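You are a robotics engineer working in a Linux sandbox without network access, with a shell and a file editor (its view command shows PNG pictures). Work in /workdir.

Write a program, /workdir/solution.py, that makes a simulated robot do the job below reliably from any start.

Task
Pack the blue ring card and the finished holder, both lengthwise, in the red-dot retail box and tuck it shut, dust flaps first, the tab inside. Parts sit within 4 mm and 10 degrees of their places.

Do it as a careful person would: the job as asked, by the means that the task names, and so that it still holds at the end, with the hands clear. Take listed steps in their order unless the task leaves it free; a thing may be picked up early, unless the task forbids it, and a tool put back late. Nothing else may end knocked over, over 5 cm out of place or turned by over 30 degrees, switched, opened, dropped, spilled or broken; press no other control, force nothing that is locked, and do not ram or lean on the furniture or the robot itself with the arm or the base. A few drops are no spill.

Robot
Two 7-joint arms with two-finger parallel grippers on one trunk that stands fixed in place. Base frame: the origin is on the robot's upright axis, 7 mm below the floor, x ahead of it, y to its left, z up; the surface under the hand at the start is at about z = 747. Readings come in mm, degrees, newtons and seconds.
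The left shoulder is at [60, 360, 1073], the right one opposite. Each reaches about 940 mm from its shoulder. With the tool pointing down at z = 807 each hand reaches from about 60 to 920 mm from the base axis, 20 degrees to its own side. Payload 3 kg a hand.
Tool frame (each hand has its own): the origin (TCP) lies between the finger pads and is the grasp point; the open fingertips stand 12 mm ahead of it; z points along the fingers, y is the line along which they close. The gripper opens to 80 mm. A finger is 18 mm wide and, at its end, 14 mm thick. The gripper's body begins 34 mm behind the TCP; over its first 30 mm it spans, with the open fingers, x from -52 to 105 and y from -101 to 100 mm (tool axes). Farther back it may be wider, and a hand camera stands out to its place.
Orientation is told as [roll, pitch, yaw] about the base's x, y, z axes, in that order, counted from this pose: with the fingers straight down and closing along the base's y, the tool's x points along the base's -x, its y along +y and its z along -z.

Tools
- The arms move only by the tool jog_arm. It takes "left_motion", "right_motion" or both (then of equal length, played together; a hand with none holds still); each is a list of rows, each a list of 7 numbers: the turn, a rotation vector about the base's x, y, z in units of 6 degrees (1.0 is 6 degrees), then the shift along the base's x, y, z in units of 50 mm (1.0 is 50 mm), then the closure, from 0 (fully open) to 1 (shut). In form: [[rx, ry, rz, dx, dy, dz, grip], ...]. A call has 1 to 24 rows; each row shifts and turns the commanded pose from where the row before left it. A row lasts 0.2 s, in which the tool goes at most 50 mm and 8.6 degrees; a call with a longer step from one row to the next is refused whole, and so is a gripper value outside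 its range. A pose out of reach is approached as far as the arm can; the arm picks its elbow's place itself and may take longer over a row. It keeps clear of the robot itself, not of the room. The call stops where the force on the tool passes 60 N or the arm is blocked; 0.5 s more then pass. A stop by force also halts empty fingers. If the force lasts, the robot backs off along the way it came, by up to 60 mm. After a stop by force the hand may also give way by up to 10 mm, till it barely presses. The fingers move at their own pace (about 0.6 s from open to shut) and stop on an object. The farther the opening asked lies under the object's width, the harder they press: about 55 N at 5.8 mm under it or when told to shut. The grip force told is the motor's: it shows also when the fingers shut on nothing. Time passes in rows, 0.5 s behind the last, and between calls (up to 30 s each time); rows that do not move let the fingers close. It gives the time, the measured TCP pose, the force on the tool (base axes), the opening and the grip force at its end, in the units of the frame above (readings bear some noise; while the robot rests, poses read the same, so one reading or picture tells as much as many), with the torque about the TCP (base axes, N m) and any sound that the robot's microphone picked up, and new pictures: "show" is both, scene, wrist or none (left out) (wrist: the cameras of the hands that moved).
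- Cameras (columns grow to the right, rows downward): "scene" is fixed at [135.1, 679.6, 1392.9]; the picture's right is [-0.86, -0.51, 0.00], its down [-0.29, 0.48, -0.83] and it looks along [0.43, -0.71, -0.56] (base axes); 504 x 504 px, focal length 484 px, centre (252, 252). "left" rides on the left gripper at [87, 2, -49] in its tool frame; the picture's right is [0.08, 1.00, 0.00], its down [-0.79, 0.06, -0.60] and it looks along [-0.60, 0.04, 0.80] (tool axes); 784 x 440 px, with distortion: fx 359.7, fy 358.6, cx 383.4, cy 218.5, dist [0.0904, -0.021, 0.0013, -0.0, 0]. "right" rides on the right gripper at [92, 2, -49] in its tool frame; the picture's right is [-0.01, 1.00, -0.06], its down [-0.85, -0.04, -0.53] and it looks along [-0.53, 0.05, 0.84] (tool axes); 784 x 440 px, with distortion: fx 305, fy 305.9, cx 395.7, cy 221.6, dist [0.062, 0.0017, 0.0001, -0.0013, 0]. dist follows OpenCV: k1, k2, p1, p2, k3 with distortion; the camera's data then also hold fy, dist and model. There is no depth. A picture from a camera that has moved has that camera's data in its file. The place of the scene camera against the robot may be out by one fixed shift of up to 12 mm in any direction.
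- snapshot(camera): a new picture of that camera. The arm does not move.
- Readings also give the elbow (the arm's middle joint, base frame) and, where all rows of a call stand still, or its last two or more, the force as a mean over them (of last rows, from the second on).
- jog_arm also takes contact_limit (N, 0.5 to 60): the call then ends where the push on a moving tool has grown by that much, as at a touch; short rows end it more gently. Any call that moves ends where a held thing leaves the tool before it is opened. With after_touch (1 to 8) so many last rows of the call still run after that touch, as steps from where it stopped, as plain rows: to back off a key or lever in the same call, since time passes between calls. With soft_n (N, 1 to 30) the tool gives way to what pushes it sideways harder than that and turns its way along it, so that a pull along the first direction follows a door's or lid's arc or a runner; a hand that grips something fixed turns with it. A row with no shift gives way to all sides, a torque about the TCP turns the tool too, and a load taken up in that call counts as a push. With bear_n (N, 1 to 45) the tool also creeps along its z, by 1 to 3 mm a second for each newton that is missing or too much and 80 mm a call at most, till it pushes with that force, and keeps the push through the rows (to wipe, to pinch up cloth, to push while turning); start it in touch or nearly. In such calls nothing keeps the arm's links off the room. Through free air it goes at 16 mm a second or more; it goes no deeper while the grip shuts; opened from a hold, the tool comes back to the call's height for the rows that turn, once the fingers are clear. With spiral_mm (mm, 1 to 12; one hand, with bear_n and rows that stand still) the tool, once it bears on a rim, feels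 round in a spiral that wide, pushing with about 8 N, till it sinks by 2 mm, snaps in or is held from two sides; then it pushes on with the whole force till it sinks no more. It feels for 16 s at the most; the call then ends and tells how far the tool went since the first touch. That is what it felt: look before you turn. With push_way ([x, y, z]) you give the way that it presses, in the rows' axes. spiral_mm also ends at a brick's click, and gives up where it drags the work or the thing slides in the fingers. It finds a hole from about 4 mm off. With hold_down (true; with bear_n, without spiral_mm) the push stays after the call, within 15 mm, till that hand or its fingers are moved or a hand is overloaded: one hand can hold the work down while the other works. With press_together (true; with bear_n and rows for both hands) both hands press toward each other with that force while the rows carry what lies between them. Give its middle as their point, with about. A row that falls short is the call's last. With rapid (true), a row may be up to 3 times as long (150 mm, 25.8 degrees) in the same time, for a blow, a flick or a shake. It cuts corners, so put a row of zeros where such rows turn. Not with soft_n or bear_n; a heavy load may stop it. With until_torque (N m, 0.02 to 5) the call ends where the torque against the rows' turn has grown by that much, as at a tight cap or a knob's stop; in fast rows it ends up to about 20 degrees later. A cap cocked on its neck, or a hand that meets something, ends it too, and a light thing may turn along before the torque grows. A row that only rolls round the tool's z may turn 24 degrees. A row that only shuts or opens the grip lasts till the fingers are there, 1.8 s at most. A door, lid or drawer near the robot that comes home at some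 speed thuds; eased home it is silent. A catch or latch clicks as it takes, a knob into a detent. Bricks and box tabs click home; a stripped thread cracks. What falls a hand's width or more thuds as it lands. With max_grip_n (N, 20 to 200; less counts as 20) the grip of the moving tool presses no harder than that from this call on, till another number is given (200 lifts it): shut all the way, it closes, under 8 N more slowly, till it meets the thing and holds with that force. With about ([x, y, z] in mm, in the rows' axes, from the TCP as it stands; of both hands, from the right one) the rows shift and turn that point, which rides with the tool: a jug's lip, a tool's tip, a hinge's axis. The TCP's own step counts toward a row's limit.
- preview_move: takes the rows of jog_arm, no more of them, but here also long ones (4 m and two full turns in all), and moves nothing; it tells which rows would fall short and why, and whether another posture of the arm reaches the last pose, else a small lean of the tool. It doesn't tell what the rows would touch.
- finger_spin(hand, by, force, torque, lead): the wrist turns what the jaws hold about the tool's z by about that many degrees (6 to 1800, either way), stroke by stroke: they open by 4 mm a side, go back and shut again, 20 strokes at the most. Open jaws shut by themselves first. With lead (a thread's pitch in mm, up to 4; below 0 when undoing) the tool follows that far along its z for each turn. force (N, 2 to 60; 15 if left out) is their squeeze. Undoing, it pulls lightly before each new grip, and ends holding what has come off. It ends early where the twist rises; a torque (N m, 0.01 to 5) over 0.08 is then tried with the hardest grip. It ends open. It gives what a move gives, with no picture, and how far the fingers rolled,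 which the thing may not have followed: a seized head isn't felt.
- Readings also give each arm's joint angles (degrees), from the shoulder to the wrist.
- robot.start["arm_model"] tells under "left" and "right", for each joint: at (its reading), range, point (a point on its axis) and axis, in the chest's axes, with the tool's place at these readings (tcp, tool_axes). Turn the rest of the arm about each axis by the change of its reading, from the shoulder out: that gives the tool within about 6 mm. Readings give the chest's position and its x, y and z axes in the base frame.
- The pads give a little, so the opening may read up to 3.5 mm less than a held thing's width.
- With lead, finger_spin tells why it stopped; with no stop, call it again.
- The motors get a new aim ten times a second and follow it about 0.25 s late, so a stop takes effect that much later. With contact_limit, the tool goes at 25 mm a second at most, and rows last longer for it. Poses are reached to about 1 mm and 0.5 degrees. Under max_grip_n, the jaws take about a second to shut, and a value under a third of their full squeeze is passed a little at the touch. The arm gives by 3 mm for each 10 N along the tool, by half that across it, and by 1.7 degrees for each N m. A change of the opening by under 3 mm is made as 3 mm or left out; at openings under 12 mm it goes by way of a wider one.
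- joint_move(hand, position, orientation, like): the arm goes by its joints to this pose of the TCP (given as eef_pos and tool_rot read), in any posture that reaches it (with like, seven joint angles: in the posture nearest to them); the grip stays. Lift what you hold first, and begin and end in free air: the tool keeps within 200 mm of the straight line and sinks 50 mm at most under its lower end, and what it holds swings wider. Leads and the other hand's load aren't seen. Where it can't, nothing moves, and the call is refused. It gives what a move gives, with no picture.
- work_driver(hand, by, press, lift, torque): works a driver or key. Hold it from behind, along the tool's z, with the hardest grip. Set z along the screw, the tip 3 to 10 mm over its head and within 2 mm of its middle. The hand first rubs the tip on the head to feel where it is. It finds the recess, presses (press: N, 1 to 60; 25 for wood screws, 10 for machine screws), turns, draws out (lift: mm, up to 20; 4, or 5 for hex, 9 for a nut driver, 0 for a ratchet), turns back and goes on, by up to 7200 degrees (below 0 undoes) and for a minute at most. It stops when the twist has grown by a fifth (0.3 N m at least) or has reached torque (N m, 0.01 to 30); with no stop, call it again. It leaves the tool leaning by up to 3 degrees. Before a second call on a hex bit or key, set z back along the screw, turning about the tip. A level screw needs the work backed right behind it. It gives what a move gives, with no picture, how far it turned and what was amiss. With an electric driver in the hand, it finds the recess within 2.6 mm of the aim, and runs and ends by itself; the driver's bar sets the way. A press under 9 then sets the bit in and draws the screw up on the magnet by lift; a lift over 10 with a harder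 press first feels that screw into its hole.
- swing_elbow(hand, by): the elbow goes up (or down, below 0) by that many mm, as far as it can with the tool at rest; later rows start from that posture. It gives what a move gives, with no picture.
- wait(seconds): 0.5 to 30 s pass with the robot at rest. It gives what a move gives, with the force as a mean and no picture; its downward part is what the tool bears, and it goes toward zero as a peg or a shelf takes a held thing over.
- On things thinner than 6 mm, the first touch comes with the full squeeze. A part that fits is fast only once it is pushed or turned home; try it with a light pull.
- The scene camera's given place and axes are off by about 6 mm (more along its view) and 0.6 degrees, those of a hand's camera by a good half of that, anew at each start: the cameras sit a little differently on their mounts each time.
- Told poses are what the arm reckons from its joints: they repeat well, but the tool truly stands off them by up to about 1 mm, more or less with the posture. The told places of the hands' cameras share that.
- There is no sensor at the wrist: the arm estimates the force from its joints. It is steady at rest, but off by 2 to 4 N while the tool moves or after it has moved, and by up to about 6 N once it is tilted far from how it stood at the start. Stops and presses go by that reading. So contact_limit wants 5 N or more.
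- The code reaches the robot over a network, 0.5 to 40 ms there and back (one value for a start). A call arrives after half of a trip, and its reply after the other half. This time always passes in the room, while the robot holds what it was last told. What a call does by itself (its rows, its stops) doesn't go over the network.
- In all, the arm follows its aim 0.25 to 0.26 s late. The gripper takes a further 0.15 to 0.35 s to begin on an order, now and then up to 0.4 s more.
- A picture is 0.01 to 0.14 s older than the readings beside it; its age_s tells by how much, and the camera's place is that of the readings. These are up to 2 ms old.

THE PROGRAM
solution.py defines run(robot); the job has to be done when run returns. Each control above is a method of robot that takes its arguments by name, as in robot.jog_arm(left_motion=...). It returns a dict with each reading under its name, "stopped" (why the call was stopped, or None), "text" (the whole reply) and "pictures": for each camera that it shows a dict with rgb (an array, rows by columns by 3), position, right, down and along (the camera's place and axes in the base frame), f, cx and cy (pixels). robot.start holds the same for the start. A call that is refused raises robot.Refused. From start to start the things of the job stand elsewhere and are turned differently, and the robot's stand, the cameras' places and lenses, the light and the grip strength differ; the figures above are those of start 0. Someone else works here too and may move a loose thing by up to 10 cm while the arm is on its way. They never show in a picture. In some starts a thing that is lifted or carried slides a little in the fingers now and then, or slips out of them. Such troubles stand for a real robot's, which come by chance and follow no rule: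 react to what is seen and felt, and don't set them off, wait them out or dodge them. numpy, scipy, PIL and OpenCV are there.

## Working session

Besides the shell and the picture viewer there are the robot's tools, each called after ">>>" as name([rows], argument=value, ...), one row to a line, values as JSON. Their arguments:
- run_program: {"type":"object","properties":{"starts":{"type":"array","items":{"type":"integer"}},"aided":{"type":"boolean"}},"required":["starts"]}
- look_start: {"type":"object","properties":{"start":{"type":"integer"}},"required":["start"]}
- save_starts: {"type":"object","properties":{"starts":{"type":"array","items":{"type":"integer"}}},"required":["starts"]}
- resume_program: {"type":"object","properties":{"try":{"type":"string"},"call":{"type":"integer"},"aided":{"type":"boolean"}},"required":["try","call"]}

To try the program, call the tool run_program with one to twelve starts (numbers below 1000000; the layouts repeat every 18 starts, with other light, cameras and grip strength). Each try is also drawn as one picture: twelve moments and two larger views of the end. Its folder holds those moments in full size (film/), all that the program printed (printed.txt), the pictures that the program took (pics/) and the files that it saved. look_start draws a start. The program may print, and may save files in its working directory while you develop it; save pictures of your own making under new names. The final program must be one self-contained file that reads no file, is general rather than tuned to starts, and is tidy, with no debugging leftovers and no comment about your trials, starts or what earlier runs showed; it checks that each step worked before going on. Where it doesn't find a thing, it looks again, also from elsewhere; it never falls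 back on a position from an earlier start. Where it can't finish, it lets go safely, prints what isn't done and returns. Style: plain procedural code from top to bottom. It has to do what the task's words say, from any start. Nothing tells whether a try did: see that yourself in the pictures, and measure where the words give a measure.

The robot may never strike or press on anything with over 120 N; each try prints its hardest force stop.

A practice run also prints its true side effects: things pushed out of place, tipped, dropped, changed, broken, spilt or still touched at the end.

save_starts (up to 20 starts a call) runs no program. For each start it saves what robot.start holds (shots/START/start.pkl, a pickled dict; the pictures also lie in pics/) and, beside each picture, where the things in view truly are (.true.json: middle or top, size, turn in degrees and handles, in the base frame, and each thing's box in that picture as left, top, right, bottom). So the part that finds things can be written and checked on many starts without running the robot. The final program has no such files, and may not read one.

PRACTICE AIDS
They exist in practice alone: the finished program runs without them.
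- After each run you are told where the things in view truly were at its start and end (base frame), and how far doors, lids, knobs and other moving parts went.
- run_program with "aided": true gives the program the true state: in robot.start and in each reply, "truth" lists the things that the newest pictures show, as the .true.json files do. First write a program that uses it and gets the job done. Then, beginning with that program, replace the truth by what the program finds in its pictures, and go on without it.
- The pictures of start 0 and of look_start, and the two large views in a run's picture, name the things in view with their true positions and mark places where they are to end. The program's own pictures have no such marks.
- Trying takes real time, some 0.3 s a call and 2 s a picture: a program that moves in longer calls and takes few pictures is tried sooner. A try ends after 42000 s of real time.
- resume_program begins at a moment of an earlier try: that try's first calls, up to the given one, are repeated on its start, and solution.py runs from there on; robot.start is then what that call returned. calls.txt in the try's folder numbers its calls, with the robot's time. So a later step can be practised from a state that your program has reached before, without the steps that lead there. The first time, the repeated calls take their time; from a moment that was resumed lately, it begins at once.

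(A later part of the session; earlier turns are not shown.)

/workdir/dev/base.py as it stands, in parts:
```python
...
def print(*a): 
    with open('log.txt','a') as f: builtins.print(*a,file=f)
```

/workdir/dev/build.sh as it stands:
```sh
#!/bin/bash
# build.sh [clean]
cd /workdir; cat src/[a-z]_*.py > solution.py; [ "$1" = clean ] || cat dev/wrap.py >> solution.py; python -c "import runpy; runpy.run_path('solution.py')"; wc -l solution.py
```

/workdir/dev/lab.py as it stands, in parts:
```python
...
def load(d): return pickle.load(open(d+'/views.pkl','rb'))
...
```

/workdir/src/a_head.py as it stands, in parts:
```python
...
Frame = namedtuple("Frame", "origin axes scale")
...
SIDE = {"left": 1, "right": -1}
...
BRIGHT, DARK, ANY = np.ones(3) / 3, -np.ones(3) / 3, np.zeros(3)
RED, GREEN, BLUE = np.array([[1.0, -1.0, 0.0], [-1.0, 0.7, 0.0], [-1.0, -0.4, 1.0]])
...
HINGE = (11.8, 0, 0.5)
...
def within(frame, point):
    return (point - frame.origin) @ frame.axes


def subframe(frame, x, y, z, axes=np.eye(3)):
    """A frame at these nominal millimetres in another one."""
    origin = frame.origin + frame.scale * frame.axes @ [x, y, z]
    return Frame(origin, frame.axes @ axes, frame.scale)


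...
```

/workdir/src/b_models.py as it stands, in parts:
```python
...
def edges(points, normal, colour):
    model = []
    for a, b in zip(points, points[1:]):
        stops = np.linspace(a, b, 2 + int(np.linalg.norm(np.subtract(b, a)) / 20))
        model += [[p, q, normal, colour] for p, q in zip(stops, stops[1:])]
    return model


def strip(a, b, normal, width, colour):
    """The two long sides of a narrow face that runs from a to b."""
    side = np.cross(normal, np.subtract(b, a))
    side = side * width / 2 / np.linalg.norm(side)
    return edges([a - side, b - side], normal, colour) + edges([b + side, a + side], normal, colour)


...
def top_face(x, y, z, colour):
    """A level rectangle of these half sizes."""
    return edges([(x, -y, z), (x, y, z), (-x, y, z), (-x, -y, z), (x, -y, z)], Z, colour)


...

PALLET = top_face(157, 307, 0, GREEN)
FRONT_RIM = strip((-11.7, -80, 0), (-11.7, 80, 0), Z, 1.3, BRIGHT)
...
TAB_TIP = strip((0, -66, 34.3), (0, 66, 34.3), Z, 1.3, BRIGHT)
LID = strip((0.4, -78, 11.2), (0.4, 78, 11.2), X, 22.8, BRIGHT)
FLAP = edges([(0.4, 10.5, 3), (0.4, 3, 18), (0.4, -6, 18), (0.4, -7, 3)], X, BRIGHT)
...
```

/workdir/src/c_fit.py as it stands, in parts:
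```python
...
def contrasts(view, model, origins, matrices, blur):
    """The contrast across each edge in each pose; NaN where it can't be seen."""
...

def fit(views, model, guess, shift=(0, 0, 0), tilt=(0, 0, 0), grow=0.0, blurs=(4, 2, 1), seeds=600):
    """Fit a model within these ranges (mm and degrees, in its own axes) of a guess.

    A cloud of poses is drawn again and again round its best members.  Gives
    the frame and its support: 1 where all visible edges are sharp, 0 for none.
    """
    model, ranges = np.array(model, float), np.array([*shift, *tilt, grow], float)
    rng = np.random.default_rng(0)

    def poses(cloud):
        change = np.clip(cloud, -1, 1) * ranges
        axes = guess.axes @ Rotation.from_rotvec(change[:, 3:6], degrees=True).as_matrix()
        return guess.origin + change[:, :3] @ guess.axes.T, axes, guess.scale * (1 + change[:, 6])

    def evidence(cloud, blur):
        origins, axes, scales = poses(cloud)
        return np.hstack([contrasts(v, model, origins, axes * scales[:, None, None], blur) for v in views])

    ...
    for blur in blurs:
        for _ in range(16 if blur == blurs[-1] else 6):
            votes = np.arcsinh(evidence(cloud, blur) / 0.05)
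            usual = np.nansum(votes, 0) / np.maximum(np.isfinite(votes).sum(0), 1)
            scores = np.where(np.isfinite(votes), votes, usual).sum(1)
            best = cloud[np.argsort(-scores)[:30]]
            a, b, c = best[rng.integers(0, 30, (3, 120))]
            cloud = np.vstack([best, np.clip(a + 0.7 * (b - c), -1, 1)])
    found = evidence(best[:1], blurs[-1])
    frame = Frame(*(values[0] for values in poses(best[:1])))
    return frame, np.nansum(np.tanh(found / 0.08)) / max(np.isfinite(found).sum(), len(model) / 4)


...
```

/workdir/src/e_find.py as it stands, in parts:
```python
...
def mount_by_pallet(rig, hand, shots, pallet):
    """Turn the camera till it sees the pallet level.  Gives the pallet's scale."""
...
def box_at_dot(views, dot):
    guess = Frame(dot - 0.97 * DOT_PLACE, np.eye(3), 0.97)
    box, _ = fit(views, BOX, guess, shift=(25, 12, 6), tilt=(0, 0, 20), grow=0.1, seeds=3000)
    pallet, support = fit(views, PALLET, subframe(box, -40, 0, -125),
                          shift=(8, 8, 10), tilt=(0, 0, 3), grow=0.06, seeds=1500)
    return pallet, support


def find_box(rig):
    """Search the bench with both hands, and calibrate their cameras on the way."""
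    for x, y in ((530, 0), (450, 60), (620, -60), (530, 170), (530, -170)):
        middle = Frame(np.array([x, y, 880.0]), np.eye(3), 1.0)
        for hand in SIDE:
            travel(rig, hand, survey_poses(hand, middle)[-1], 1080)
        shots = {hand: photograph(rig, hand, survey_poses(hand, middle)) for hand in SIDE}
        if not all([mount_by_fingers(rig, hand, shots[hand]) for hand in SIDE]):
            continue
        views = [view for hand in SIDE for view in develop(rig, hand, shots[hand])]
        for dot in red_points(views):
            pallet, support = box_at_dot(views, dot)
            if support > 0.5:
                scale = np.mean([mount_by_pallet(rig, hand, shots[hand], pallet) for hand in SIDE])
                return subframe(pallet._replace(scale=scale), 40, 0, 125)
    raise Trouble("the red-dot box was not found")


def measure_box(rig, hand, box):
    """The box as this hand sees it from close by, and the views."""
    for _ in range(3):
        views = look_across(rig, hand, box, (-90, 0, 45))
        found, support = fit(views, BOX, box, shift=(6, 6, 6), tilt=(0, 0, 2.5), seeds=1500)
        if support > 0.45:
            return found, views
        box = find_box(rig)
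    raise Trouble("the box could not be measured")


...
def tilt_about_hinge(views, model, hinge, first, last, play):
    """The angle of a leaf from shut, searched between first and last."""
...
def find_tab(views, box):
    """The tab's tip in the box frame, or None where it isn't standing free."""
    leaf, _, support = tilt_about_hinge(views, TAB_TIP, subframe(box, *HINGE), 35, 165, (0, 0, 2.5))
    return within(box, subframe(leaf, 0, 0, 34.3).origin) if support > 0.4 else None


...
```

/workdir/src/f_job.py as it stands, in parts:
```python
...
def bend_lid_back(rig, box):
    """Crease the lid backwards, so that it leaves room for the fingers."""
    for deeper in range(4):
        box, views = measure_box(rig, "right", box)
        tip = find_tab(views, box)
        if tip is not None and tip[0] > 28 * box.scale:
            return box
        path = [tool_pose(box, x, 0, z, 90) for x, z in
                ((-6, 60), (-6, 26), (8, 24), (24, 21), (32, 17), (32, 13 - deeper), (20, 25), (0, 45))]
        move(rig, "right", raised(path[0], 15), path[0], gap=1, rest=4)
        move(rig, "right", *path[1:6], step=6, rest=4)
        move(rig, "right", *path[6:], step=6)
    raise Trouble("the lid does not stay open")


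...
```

```bash
cd /workdir && cat dev/lab.py dev/vw.py
```

```text
import glob,pickle,sys,time
for _f in sorted(glob.glob('/workdir/src/[a-z]_*.py')): exec(open(_f).read())
np.set_printoptions(precision=2,suppress=True,linewidth=170)
def load(d): return pickle.load(open(d+'/views.pkl','rb'))
def toolf(v,h=None):
    h=h or v['hand']; return Frame(np.array(v[h+'_eef_pos']),Rotation.from_euler('xyz',v[h+'_tool_rot'],degrees=True).as_matrix()@TOOL_DOWN,1.0)
def mk(v,mount=np.zeros(3),blank=True):
    t=toolf(v); w=make_view(dict(v['cam'],rgb=v['rgb'])); w=carried(t,relative(Frame(*mount),relative(t,w))) if isinstance(mount,tuple) else w._replace(origin=w.origin+t.axes@mount)
    if blank: blank_fingers(w,t,v[v['hand']+'_finger_gap'])
    return w
def overlay(view,items,centre=None,half=None,N=(520,400)):
    im=np.clip(view.rgb/2.2,0,1)**0.8*255
    P=np.vstack([f.origin+np.array(m)[:,:2].reshape(-1,3)@f.axes.T*f.scale for m,f in items]); uv=np.clip(project(view,P),0,[784,440])
    c=(uv.min(0)+uv.max(0))/2; k=-max(((uv.max(0)-uv.min(0))+30)/N)
    M=np.array([[k,0,c[0]-k*N[0]/2],[0,k,c[1]-k*N[1]/2]])
    im=cv2.warpAffine(im.astype(np.uint8),M,N,flags=cv2.INTER_CUBIC|cv2.WARP_INVERSE_MAP)
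    for m,f in items:
        m=np.array(m,float); con=contrasts(view,m,f.origin[None],f.axes[None]*f.scale,1)[0]
        q=(project(view,f.origin+m[:,:2]@f.axes.T*f.scale)-M[:,2])/k
        for (a,b),c in zip(q,con):
            a,b=a+.2*(b-a),b+.2*(a-b)
            if np.isfinite(c): cv2.line(im,tuple((a*16).astype(int).tolist()),tuple((b*16).astype(int).tolist()),(255,255,0) if c>0.025 else (255,0,0),1,cv2.LINE_AA,4)
    return im
def sheet(T,cols):
    T=list(T)
    while len(T)%cols: T.append(T[0]*0)
    cv2.imwrite('/tmp/m.png',np.vstack([np.hstack(T[i:i+cols]) for i in range(0,len(T),cols)])[:,:,::-1])
RUNS=sorted(glob.glob('/workdir/runs/010_*')+glob.glob('/workdir/runs/016_*'))
try: MF=pickle.load(open('/workdir/dev/mounts_f.pkl','rb'))
except Exception: MF={}
def tbox(v,s=None):
    T=v['truth']; b=T['red-dot retail box']; l=T['red-dot retail box lid']; ax=l['axis']; s=T['packing pallet']['size'][0]/620
    yaw=0.5*(np.degrees(np.arctan2(-ax[0],ax[1]))+b['yaw']+90); A=turn(Z,yaw)
    o=0.5*(np.array(b['centre'])+[0,0,62.5*s]+np.array(l['pivot'])-s*A@[11.8,0,0.5])
    return Frame(o,A,s)
def views(d,L,tag,h=None): 
    V=[v for v in L if v['tag']==tag and h in(None,v['hand'])]; return V,[mk(v,MF[d,v['hand']][:3]) for v in V]
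def diff(t,f): return np.r_[within(t,f.origin),Rotation.from_matrix(t.axes.T@f.axes).as_rotvec(degrees=True),100*(f.scale/t.scale-1)]
def tholder(v):
    T=v['truth']; t=T['finished holder']; s=T['packing pallet']['size'][0]/620; th=np.degrees((t['foot_top_z'][1]-t['foot_top_z'][0]-56*s)/(146*s))
    return Frame(np.array(t['centre']),turn(Z,t['yaw']+90)@turn(X,-th),s)
def tcard(v):
    T=v['truth']; t=T['ring card']; s=T['packing pallet']['size'][0]/620
    return Frame(np.array(t['centre'])+[0,0,50*s],turn(Z,t['yaw']-90),s)
def ortho(w,f,a,b,ra,rb,k,off=(0,0,0)):
    A,B=np.meshgrid(np.arange(ra[0],ra[1],1/k),np.arange(rb[1],rb[0],-1/k)); P=f.origin+f.scale*(A[...,None]*a+B[...,None]*b+off)@f.axes.T
    im=(np.clip(np.nan_to_num(sample(w.rgb,project(w,P)))/2.2,0,1)**0.8*255).astype(np.uint8)
    for x in range(int(np.ceil(ra[0]/10))*10,ra[1],10): u=int((x-ra[0])*k); cv2.line(im,(u,0),(u,8),(255,255,0)); cv2.putText(im,str(x),(u-8,20),0,0.33,(255,255,0))
    for y in range(int(np.ceil(rb[0]/10))*10,rb[1],10): u=int((rb[1]-y)*k); cv2.line(im,(0,u),(8,u),(255,255,0)); cv2.putText(im,str(y),(10,u+4),0,0.33,(255,255,0))
    return im
import sys,pickle,glob,numpy as np,cv2
def load(d): return pickle.load(open(d+'/views.pkl','rb'))
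if __name__=='__main__':
    # vw.py cols scale tag[:i],tag run run..
    cols=int(sys.argv[1]); sc=float(sys.argv[2]); T=[]
    for d in sys.argv[4:]:
        L=load(d)
        for t in sys.argv[3].split(','):
            t,*i=t.split(':'); V=[v for v in L if v['tag']==t]
            for v in ([V[int(i[0])]] if i else V):
                im=cv2.resize(v['rgb'][::-1,::-1,::-1].copy(),None,fx=sc,fy=sc,interpolation=cv2.INTER_AREA if sc<1 else cv2.INTER_CUBIC); cv2.putText(im,d[-7:]+' '+t,(3,12),0,0.45,(0,255,255)); T.append(im)
    while len(T)%cols: T.append(T[0]*0)
    cv2.imwrite('/tmp/m.png',np.vstack([np.hstack(T[i:i+cols]) for i in range(0,len(T),cols)]))
```

```bash
cd /workdir && cat runs/017_start28/log.txt; python - <<'E'
exec(open('dev/lab.py').read())
L=load('runs/017_start28')
print([(i,v['tag'],v['hand']) for i,v in enumerate(L)])
E
python dev/vw.py 3 0.8 measure_box:3,measure_box:4,measure_box:5,measure_box:6,measure_box:7,measure_box:8 runs/017_start28
```

```text
  16 mount_by_fingers<find_box 1.00 [ 3.8  3.4 -7.7] [0. 0. 0.] 1.000 0.1s
  16 mount_by_fingers<find_box 1.00 [ 2.8 -2.6 -4.1] [ 0.   0.  -0.5] 1.000 0.1s
  16 box_at_dot<find_box BOX 0.57 [ 2.2 -1.9 -1. ] [0.  0.  0.1] s1.4 0.7s
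  16 box_at_dot<find_box PALLET 0.64 [ -35.    -4.4 -130. ] [ 0.   0.  -0.5] s0.6 0.9s
  16 mount_by_pallet<find_box PALLET 0.84 [ -36.2    0.  -122.7] [-0.3 -0.4 -0. ] s-0.5 0.4s
  16 mount_by_fingers<mount_by_pallet 1.00 [ 3.9  3.4 -7.7] [ 0.3 -0.4  0.4] 1.000 0.1s
  16 mount_by_pallet<find_box PALLET 0.84 [ -38.3   -5.6 -125.1] [-0.3  0.7 -0.7] s-0.6 0.4s
  16 mount_by_fingers<mount_by_pallet 1.00 [ 2.7 -2.5 -4. ] [ 0.3  0.7 -0. ] 1.000 0.1s
  23 measure_box<bend_lid_back BOX 0.39 [ 0.6  0.2 -2.9] [ 0.   0.  -0.1] s-0.5 0.3s
  39 mount_by_fingers<find_box 0.99 [ 3.8  3.5 -7.8] [ 0.3 -0.4  0.3] 1.000 0.1s
  39 mount_by_fingers<find_box 1.00 [ 2.5 -2.5 -3.7] [0.3 0.7 0. ] 1.000 0.1s
  39 box_at_dot<find_box BOX 0.57 [ 2.4 -0.7 -0.3] [ 0.   0.  -0.3] s1.1 0.8s
  39 box_at_dot<find_box PALLET 0.59 [ -33.7   -0.1 -127.3] [ 0.   0.  -0.3] s0.5 0.9s
  39 mount_by_pallet<find_box PALLET 0.84 [ -39.4    3.7 -120.5] [-0.1  0.3  0.1] s-1.1 0.4s
  39 mount_by_fingers<mount_by_pallet 0.99 [ 3.9  3.6 -7.8] [ 0.4 -0.1  0.5] 1.000 0.1s
  39 mount_by_pallet<find_box PALLET 0.84 [ -35.4   -2.6 -121.7] [-0.  -0.  -0.3] s-0.6 0.4s
  39 mount_by_fingers<mount_by_pallet 1.00 [ 2.4 -2.5 -3.7] [0.4 0.7 0.1] 1.000 0.1s
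  46 measure_box<bend_lid_back BOX 0.74 [ 0.6 -0.5 -0.5] [ 0.   0.  -0.2] s-0.8 0.3s
  46 tilt_about_hinge<find_tab TAB_TIP 0.79 [12.4 -0.6  2.4] [ 0.   2.7 -0.2] s-0.8 0.1s
  56 measure_box<bend_lid_back BOX 0.79 [ 0.8 -0.2 -0. ] [ 0.   0.  -0.3] s-0.8 0.3s
  56 tilt_about_hinge<find_tab TAB_TIP 0.48 [12.3 -0.3  0.9] [  0.  -39.   -0.3] s-0.8 0.1s
  66 measure_box<bend_lid_back BOX 0.79 [ 0.6 -0.5  0.4] [ 0.   0.  -0.4] s-0.8 0.3s
  66 tilt_about_hinge<find_tab TAB_TIP 0.49 [12.  -0.5  0.8] [ -0.  -38.6  -0.4] s-0.8 0.1s
  76 measure_box<bend_lid_back BOX 0.77 [ 0.6 -0.4  0.3] [ 0.   0.  -0.3] s-0.8 0.3s
  76 tilt_about_hinge<find_tab TAB_TIP 0.49 [12.  -0.5  0.5] [  0.  -38.4  -0.3] s-0.8 0.1s
83 let_go - box t0 | card -97.3,-199.3,-13 t0 y-180 h-0 | holder -90.1,175.8,-36 t91 y72 h8 | L91 R91 lid 145 tab 11
[(0, 'find_box', 'left'), (1, 'find_box', 'left'), (2, 'find_box', 'left'), (3, 'find_box', 'right'), (4, 'find_box', 'right'), (5, 'find_box', 'right'), (6, 'measure_box', 'right'), (7, 'measure_box', 'right'), (8, 'measure_box', 'right'), (9, 'find_box', 'left'), (10, 'find_box', 'left'), (11, 'find_box', 'left'), (12, 'find_box', 'right'), (13, 'find_box', 'right'), (14, 'find_box', 'right'), (15, 'measure_box', 'right'), (16, 'measure_box', 'right'), (17, 'measure_box', 'right'), (18, 'measure_box', 'right'), (19, 'measure_box', 'right'), (20, 'measure_box', 'right'), (21, 'measure_box', 'right'), (22, 'measure_box', 'right'), (23, 'measure_box', 'right'), (24, 'measure_box', 'right'), (25, 'measure_box', 'right'), (26, 'measure_box', 'right')]
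```

View /tmp/m.png

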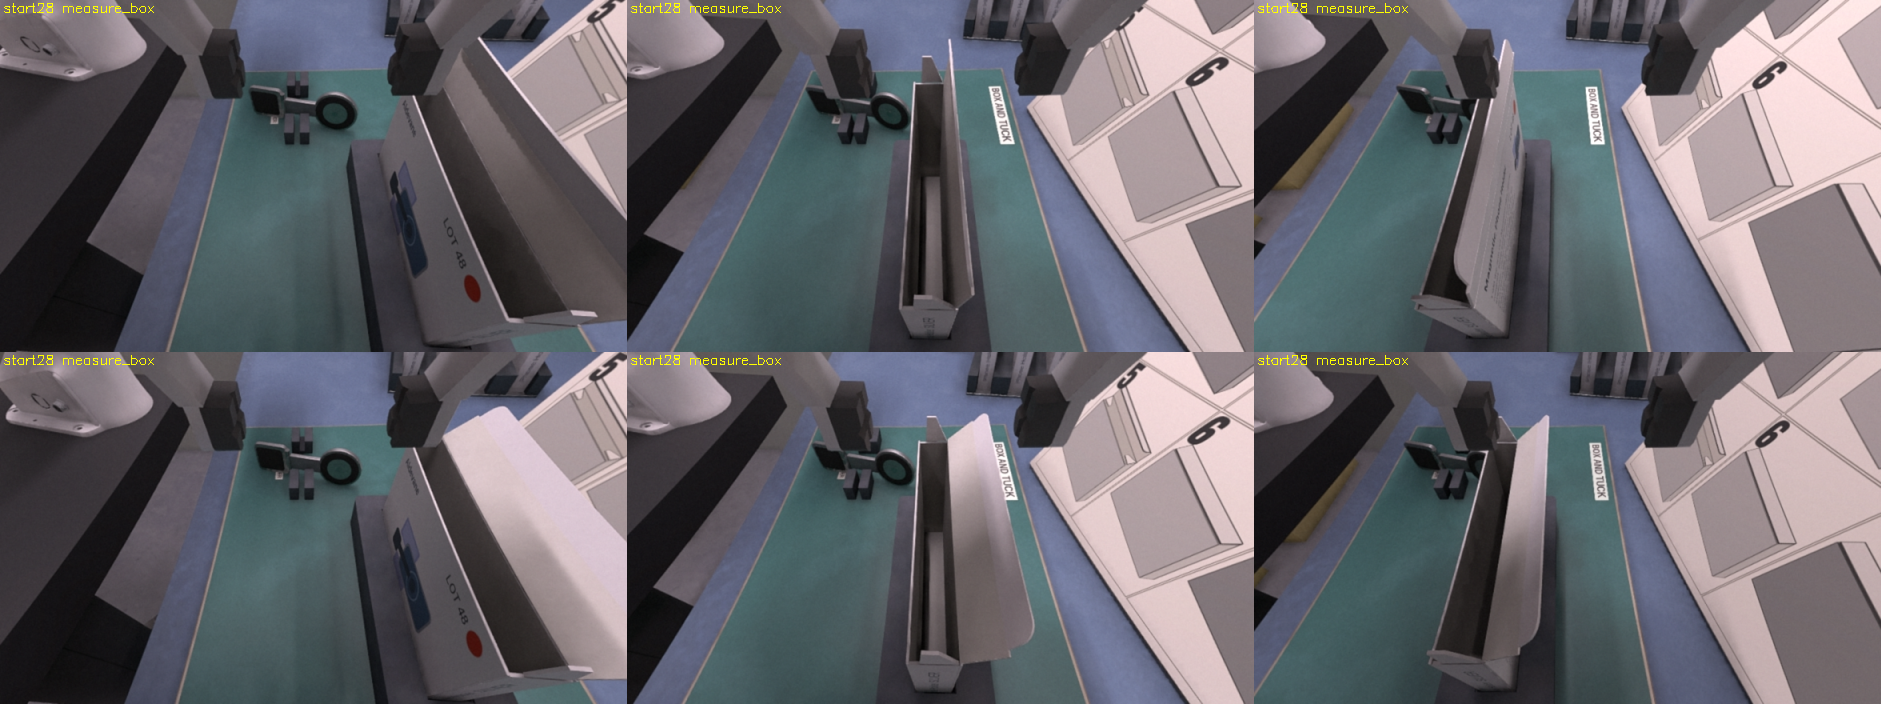

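```bash
cd /workdir && python - <<'E'
import re
def sub(f,a,b):
    s=open(f).read(); assert s.count(a)==1,(f,a,s.count(a)); open(f,'w').write(s.replace(a,b))
sub('src/c_fit.py','''    found = evidence(best[:1], blurs[-1])
    frame = Frame(*(values[0] for values in poses(best[:1])))
    return frame, np.nansum(np.tanh(found / 0.08)) / max(np.isfinite(found).sum(), len(model) / 4)
''','''    frame = Frame(*(values[0] for values in poses(best[:1])))
    return frame, support_of(views, model, frame)
''')
sub('src/c_fit.py','''def fit(views''','''def support_of(views, model, frame):
    """1 where all the visible edges of a model are sharp, 0 where none is."""
    found = np.hstack([contrasts(view, np.array(model, float), frame.origin[None],
                                 frame.scale * frame.axes[None], 1) for view in views])
    return np.nansum(np.tanh(found / 0.08)) / max(np.isfinite(found).sum(), len(model) / 4)


def fit(views''')
sub('src/c_fit.py','''    A cloud of poses is drawn again and again round its best members.  Gives
    the frame and its support: 1 where all visible edges are sharp, 0 for none.
''','''    A cloud of poses is drawn again and again round its best members.
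    Gives the best frame and its support.
''')
sub('src/b_models.py','PALLET = top_face(157, 307, 0, GREEN)','PALLET = top_face(156, 305.5, 0, GREEN)')
sub('src/b_models.py','LID = strip(','TAB_INSIDE = edges([(-0.6, -66, 34.3), (-0.6, 66, 34.3)], -X, BRIGHT)\nLID = strip(')
sub('src/e_find.py','''    return pallet, support
''','''    return box, pallet, support
''')
sub('src/e_find.py','''            pallet, support = box_at_dot(views, dot)
            if support > 0.5:
                scale = np.mean([mount_by_pallet(rig, hand, shots[hand], pallet) for hand in SIDE])
                return subframe(pallet._replace(scale=scale), 40, 0, 125)
''','''            box, pallet, support = box_at_dot(views, dot)
            if support > 0.35:
                scales = [mount_by_pallet(rig, hand, shots[hand], pallet) for hand in SIDE]
                return box._replace(scale=np.mean(scales))
''')
sub('src/e_find.py','shift=(6, 6, 6), tilt=(0, 0, 2.5), seeds=1500','shift=(8, 8, 8), tilt=(0, 0, 2.5), seeds=2500')
sub('src/e_find.py','''subframe(box, *HINGE), 35, 165, (0, 0, 2.5))
    return within(box, subframe(leaf, 0, 0, 34.3).origin) if support > 0.4 else None''','''subframe(box, *HINGE), 60, 120, (0, 0, 2.5))
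    agreed = sum(support_of([view], TAB_TIP, leaf) > 0.3 for view in views) > 1
    return within(box, subframe(leaf, 0, 0, 34.3).origin) if agreed else None''')
sub('src/e_find.py','leaf, _, support = tilt_about_hinge(views, TAB_TIP','leaf, _, _ = tilt_about_hinge(views, TAB_TIP')
sub('src/f_job.py','''        tip = find_tab(views, box)
        if tip is not None and tip[0] > 28 * box.scale:
''','''        _, angle, support = tilt_about_hinge(views, TAB_INSIDE, subframe(box, *HINGE), 110, 170, (0, 0, 2.5))
        if find_tab(views, box) is None and support > 0.5 and angle > 118:
''')
E
dev/build.sh
```

```text
825 solution.py
```

>>> run_program(starts=[28,29,30], aided=true)

```text
start 28: the program ran to its end; ended at 275 s after 190 calls; force stops 0; side effects: none; picture: runs/018_start28/film.png
truly, at the start (base frame, mm): ring card middle [444.0, -207.0, 807.0], turned 93.0 degrees; finished holder middle [432.0, 168.0, 784.0], turned -15.0 degrees; red-dot retail box left dust flap middle [529.0, 77.0, 889.0], turned to 92.0 degrees (shut 0.0, open 90.0); red-dot retail box right dust flap middle [536.0, -83.0, 889.0], turned to 92.0 degrees (shut 0.0, open 90.0); red-dot retail box tuck tab middle [546.0, -2.0, 909.0], turned to 20.0 degrees (shut 90.0, open 22.0); red-dot retail box lid middle [545.0, -3.0, 892.0], turned to 100.0 degrees (shut 0.0, open 110.0); red-dot retail box middle [532.0, -3.0, 820.0], turned -87.0 degrees; green-sealed box middle [619.0, 508.0, 814.0], turned -99.0 degrees; red-sealed box middle [676.0, 496.0, 814.0], turned -99.0 degrees; packing pallet middle [493.0, -5.0, 772.0], turned -87.0 degrees; blue-sealed box middle [733.0, 489.0, 814.0], turned -99.0 degrees; retail box leaflet middle [800.0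, 32.0, 880.0], turned -77.0 degrees; ribbed foam stand middle [705.0, 494.0, 764.0], turned -99.0 degrees; orange-sealed box middle [790.0, 478.0, 814.0], turned -99.0 degrees
truly, at the end (base frame, mm): red-dot retail box right dust flap middle [535.0, -74.0, 880.0], turned to 0.9 degrees (shut 0.0, open 90.0); red-dot retail box lid middle [532.0, -3.0, 881.0], turned to -0.0 degrees (shut 0.0, open 110.0); red-dot retail box tuck tab middle [521.0, -4.0, 875.0], turned to 87.9 degrees (shut 90.0, open 22.0); red-dot retail box middle [531.0, -3.0, 820.0], turned -87.0 degrees; packing pallet middle [493.0, -5.0, 772.0], turned -87.0 degrees; retail box leaflet middle [800.0, 32.0, 880.0], turned -77.0 degrees
truly, parts that move: red-dot retail box left dust flap turns from 0 (shut) to 90 (open) degrees: 92 at the start, -0 to 92 on the way, 0.9 at the end; red-dot retail box right dust flap turns from 0 (shut) to 90 (open) degrees: 92 at the start, -0 to 92 on the way, 0.9 at the end; red-dot retail box tuck tab turns from 90 (shut) to 22 (open) degrees: 20 at the start, -0 to 125 on the way, 87.9 at the end; red-dot retail box lid turns from 0 (shut) to 110 (open) degrees: 100 at the start, -0 to 175 on the way, -0 at the end
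The card and the holder are packed, and the box is tucked shut.

start 29: the program ran to its end; ended at 290 s after 197 calls; force stops 0; side effects: none; picture: runs/018_start29/film.png
truly, at the start (base frame, mm): ring card middle [492.0, -160.0, 807.0], turned 91.0 degrees; finished holder middle [475.0, 210.0, 785.0], turned 36.0 degrees; red-dot retail box right dust flap middle [585.0, -44.0, 885.0], turned to 92.0 degrees (shut 0.0, open 90.0); red-dot retail box tuck tab middle [597.0, 32.0, 904.0], turned to 20.0 degrees (shut 90.0, open 22.0); red-dot retail box lid middle [596.0, 32.0, 888.0], turned to 100.0 degrees (shut 0.0, open 110.0); red-dot retail box left dust flap middle [583.0, 109.0, 885.0], turned to 92.0 degrees (shut 0.0, open 90.0); red-dot retail box middle [583.0, 32.0, 819.0], turned -89.0 degrees; green-sealed box middle [649.0, 450.0, 816.0], turned -98.0 degrees; red-sealed box middle [706.0, 440.0, 816.0], turned -98.0 degrees; packing pallet middle [546.0, 32.0, 774.0], turned -89.0 degrees; blue-sealed box middle [764.0, 434.0, 816.0], turned -98.0 degrees; retail box leaflet middle [875.0, 32.0, 882.0], turned -80.0 degrees
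truly, at the end (base frame, mm): ring card middle [590.0, 31.0, 810.0], turned 90.0 degrees; finished holder middle [477.0, 213.0, 785.0], turned 37.0 degrees; red-dot retail box right dust flap middle [584.0, -38.0, 882.0], turned to 42.0 degrees (shut 0.0, open 90.0); red-dot retail box tuck tab middle [613.0, 32.0, 897.0], turned to 11.8 degrees (shut 90.0, open 22.0); red-dot retail box lid middle [601.0, 32.0, 885.0], turned to 137.3 degrees (shut 0.0, open 110.0); red-dot retail box middle [583.0, 32.0, 819.0], turned -89.0 degrees; red-dot retail box left dust flap middle [582.0, 102.0, 882.0], turned to 42.2 degrees (shut 0.0, open 90.0); packing pallet middle [546.0, 32.0, 774.0], turned -89.0 degrees; retail box leaflet middle [875.0, 32.0, 882.0], turned -80.0 degrees; green-sealed box middle [649.0, 450.0, 816.0], turned -98.0 degrees; red-sealed box middle [706.0, 440.0, 816.0], turned -98.0 degrees; blue-sealed box middle [764.0, 434.0, 816.0], turned -98.0 degrees
truly, parts that move: red-dot retail box right dust flap turns from 0 (shut) to 90 (open) degrees: 92 at the start, -0 to 92 on the way, 42 at the end; red-dot retail box tuck tab turns from 90 (shut) to 22 (open) degrees: 20 at the start, -0 to 20 on the way, 11.8 at the end; red-dot retail box lid turns from 0 (shut) to 110 (open) degrees: 100 at the start, 100 to 175 on the way, 137.3 at the end; red-dot retail box left dust flap turns from 0 (shut) to 90 (open) degrees: 92 at the start, -0 to 92 on the way, 42.2 at the end
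Trying again: the holder was not seen hanging over the box
Stopped: the right hand can't reach its place. Not done: tuck the box shut.

start 30: the program ran to its end; ended at 232 s after 154 calls; force stops 0; side effects: none; picture: runs/018_start30/film.png
truly, at the start (base frame, mm): ring card middle [394.0, -194.0, 792.0], turned 92.0 degrees; finished holder middle [395.0, 196.0, 768.0], turned 162.0 degrees; red-dot retail box right dust flap middle [489.0, -69.0, 875.0], turned to 92.0 degrees (shut 0.0, open 90.0); red-dot retail box tuck tab middle [499.0, 13.0, 895.0], turned to 20.0 degrees (shut 90.0, open 22.0); red-dot retail box lid middle [499.0, 13.0, 878.0], turned to 100.0 degrees (shut 0.0, open 110.0); red-dot retail box left dust flap middle [483.0, 93.0, 875.0], turned to 92.0 degrees (shut 0.0, open 90.0); red-dot retail box middle [485.0, 12.0, 805.0], turned -88.0 degrees; green-sealed box middle [559.0, 448.0, 798.0], turned -91.0 degrees; red-sealed box middle [617.0, 445.0, 798.0], turned -91.0 degrees; packing pallet middle [446.0, 11.0, 757.0], turned -88.0 degrees; blue-sealed box middle [675.0, 446.0, 798.0], turned -91.0 degrees; retail box leaflet middle [753.0, 39.0, 864.0], turned -92.0 degrees; orange-sealed box middle [733.0, 442.0, 798.0], turned -91.0 degrees; ribbed foam stand middle [646.0, 446.0, 748.0], turned -91.0 degrees
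truly, at the end (base frame, mm): ring card middle [491.0, 12.0, 795.0], turned 92.0 degrees; finished holder middle [395.0, 196.0, 768.0], turned 162.0 degrees; red-dot retail box right dust flap middle [488.0, -62.0, 872.0], turned to 41.4 degrees (shut 0.0, open 90.0); red-dot retail box tuck tab middle [516.0, 13.0, 887.0], turned to 12.0 degrees (shut 90.0, open 22.0); red-dot retail box lid middle [504.0, 13.0, 874.0], turned to 138.2 degrees (shut 0.0, open 110.0); red-dot retail box middle [484.0, 12.0, 805.0], turned -88.0 degrees; red-dot retail box left dust flap middle [482.0, 86.0, 872.0], turned to 41.9 degrees (shut 0.0, open 90.0); packing pallet middle [446.0, 11.0, 757.0], turned -88.0 degrees; retail box leaflet middle [753.0, 39.0, 864.0], turned -92.0 degrees; green-sealed box middle [559.0, 448.0, 798.0], turned -91.0 degrees; red-sealed box middle [617.0, 445.0, 798.0], turned -91.0 degrees
truly, parts that move: red-dot retail box right dust flap turns from 0 (shut) to 90 (open) degrees: 92 at the start, -0 to 92 on the way, 41.4 at the end; red-dot retail box tuck tab turns from 90 (shut) to 22 (open) degrees: 20 at the start, -0 to 20 on the way, 12 at the end; red-dot retail box lid turns from 0 (shut) to 110 (open) degrees: 100 at the start, 100 to 175 on the way, 138.2 at the end; red-dot retail box left dust flap turns from 0 (shut) to 90 (open) degrees: 92 at the start, -0 to 92 on the way, 41.9 at the end
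Trying again: the holder was not seen hanging over the box
Stopped: the right hand can't reach its place. Not done: tuck the box shut.
```

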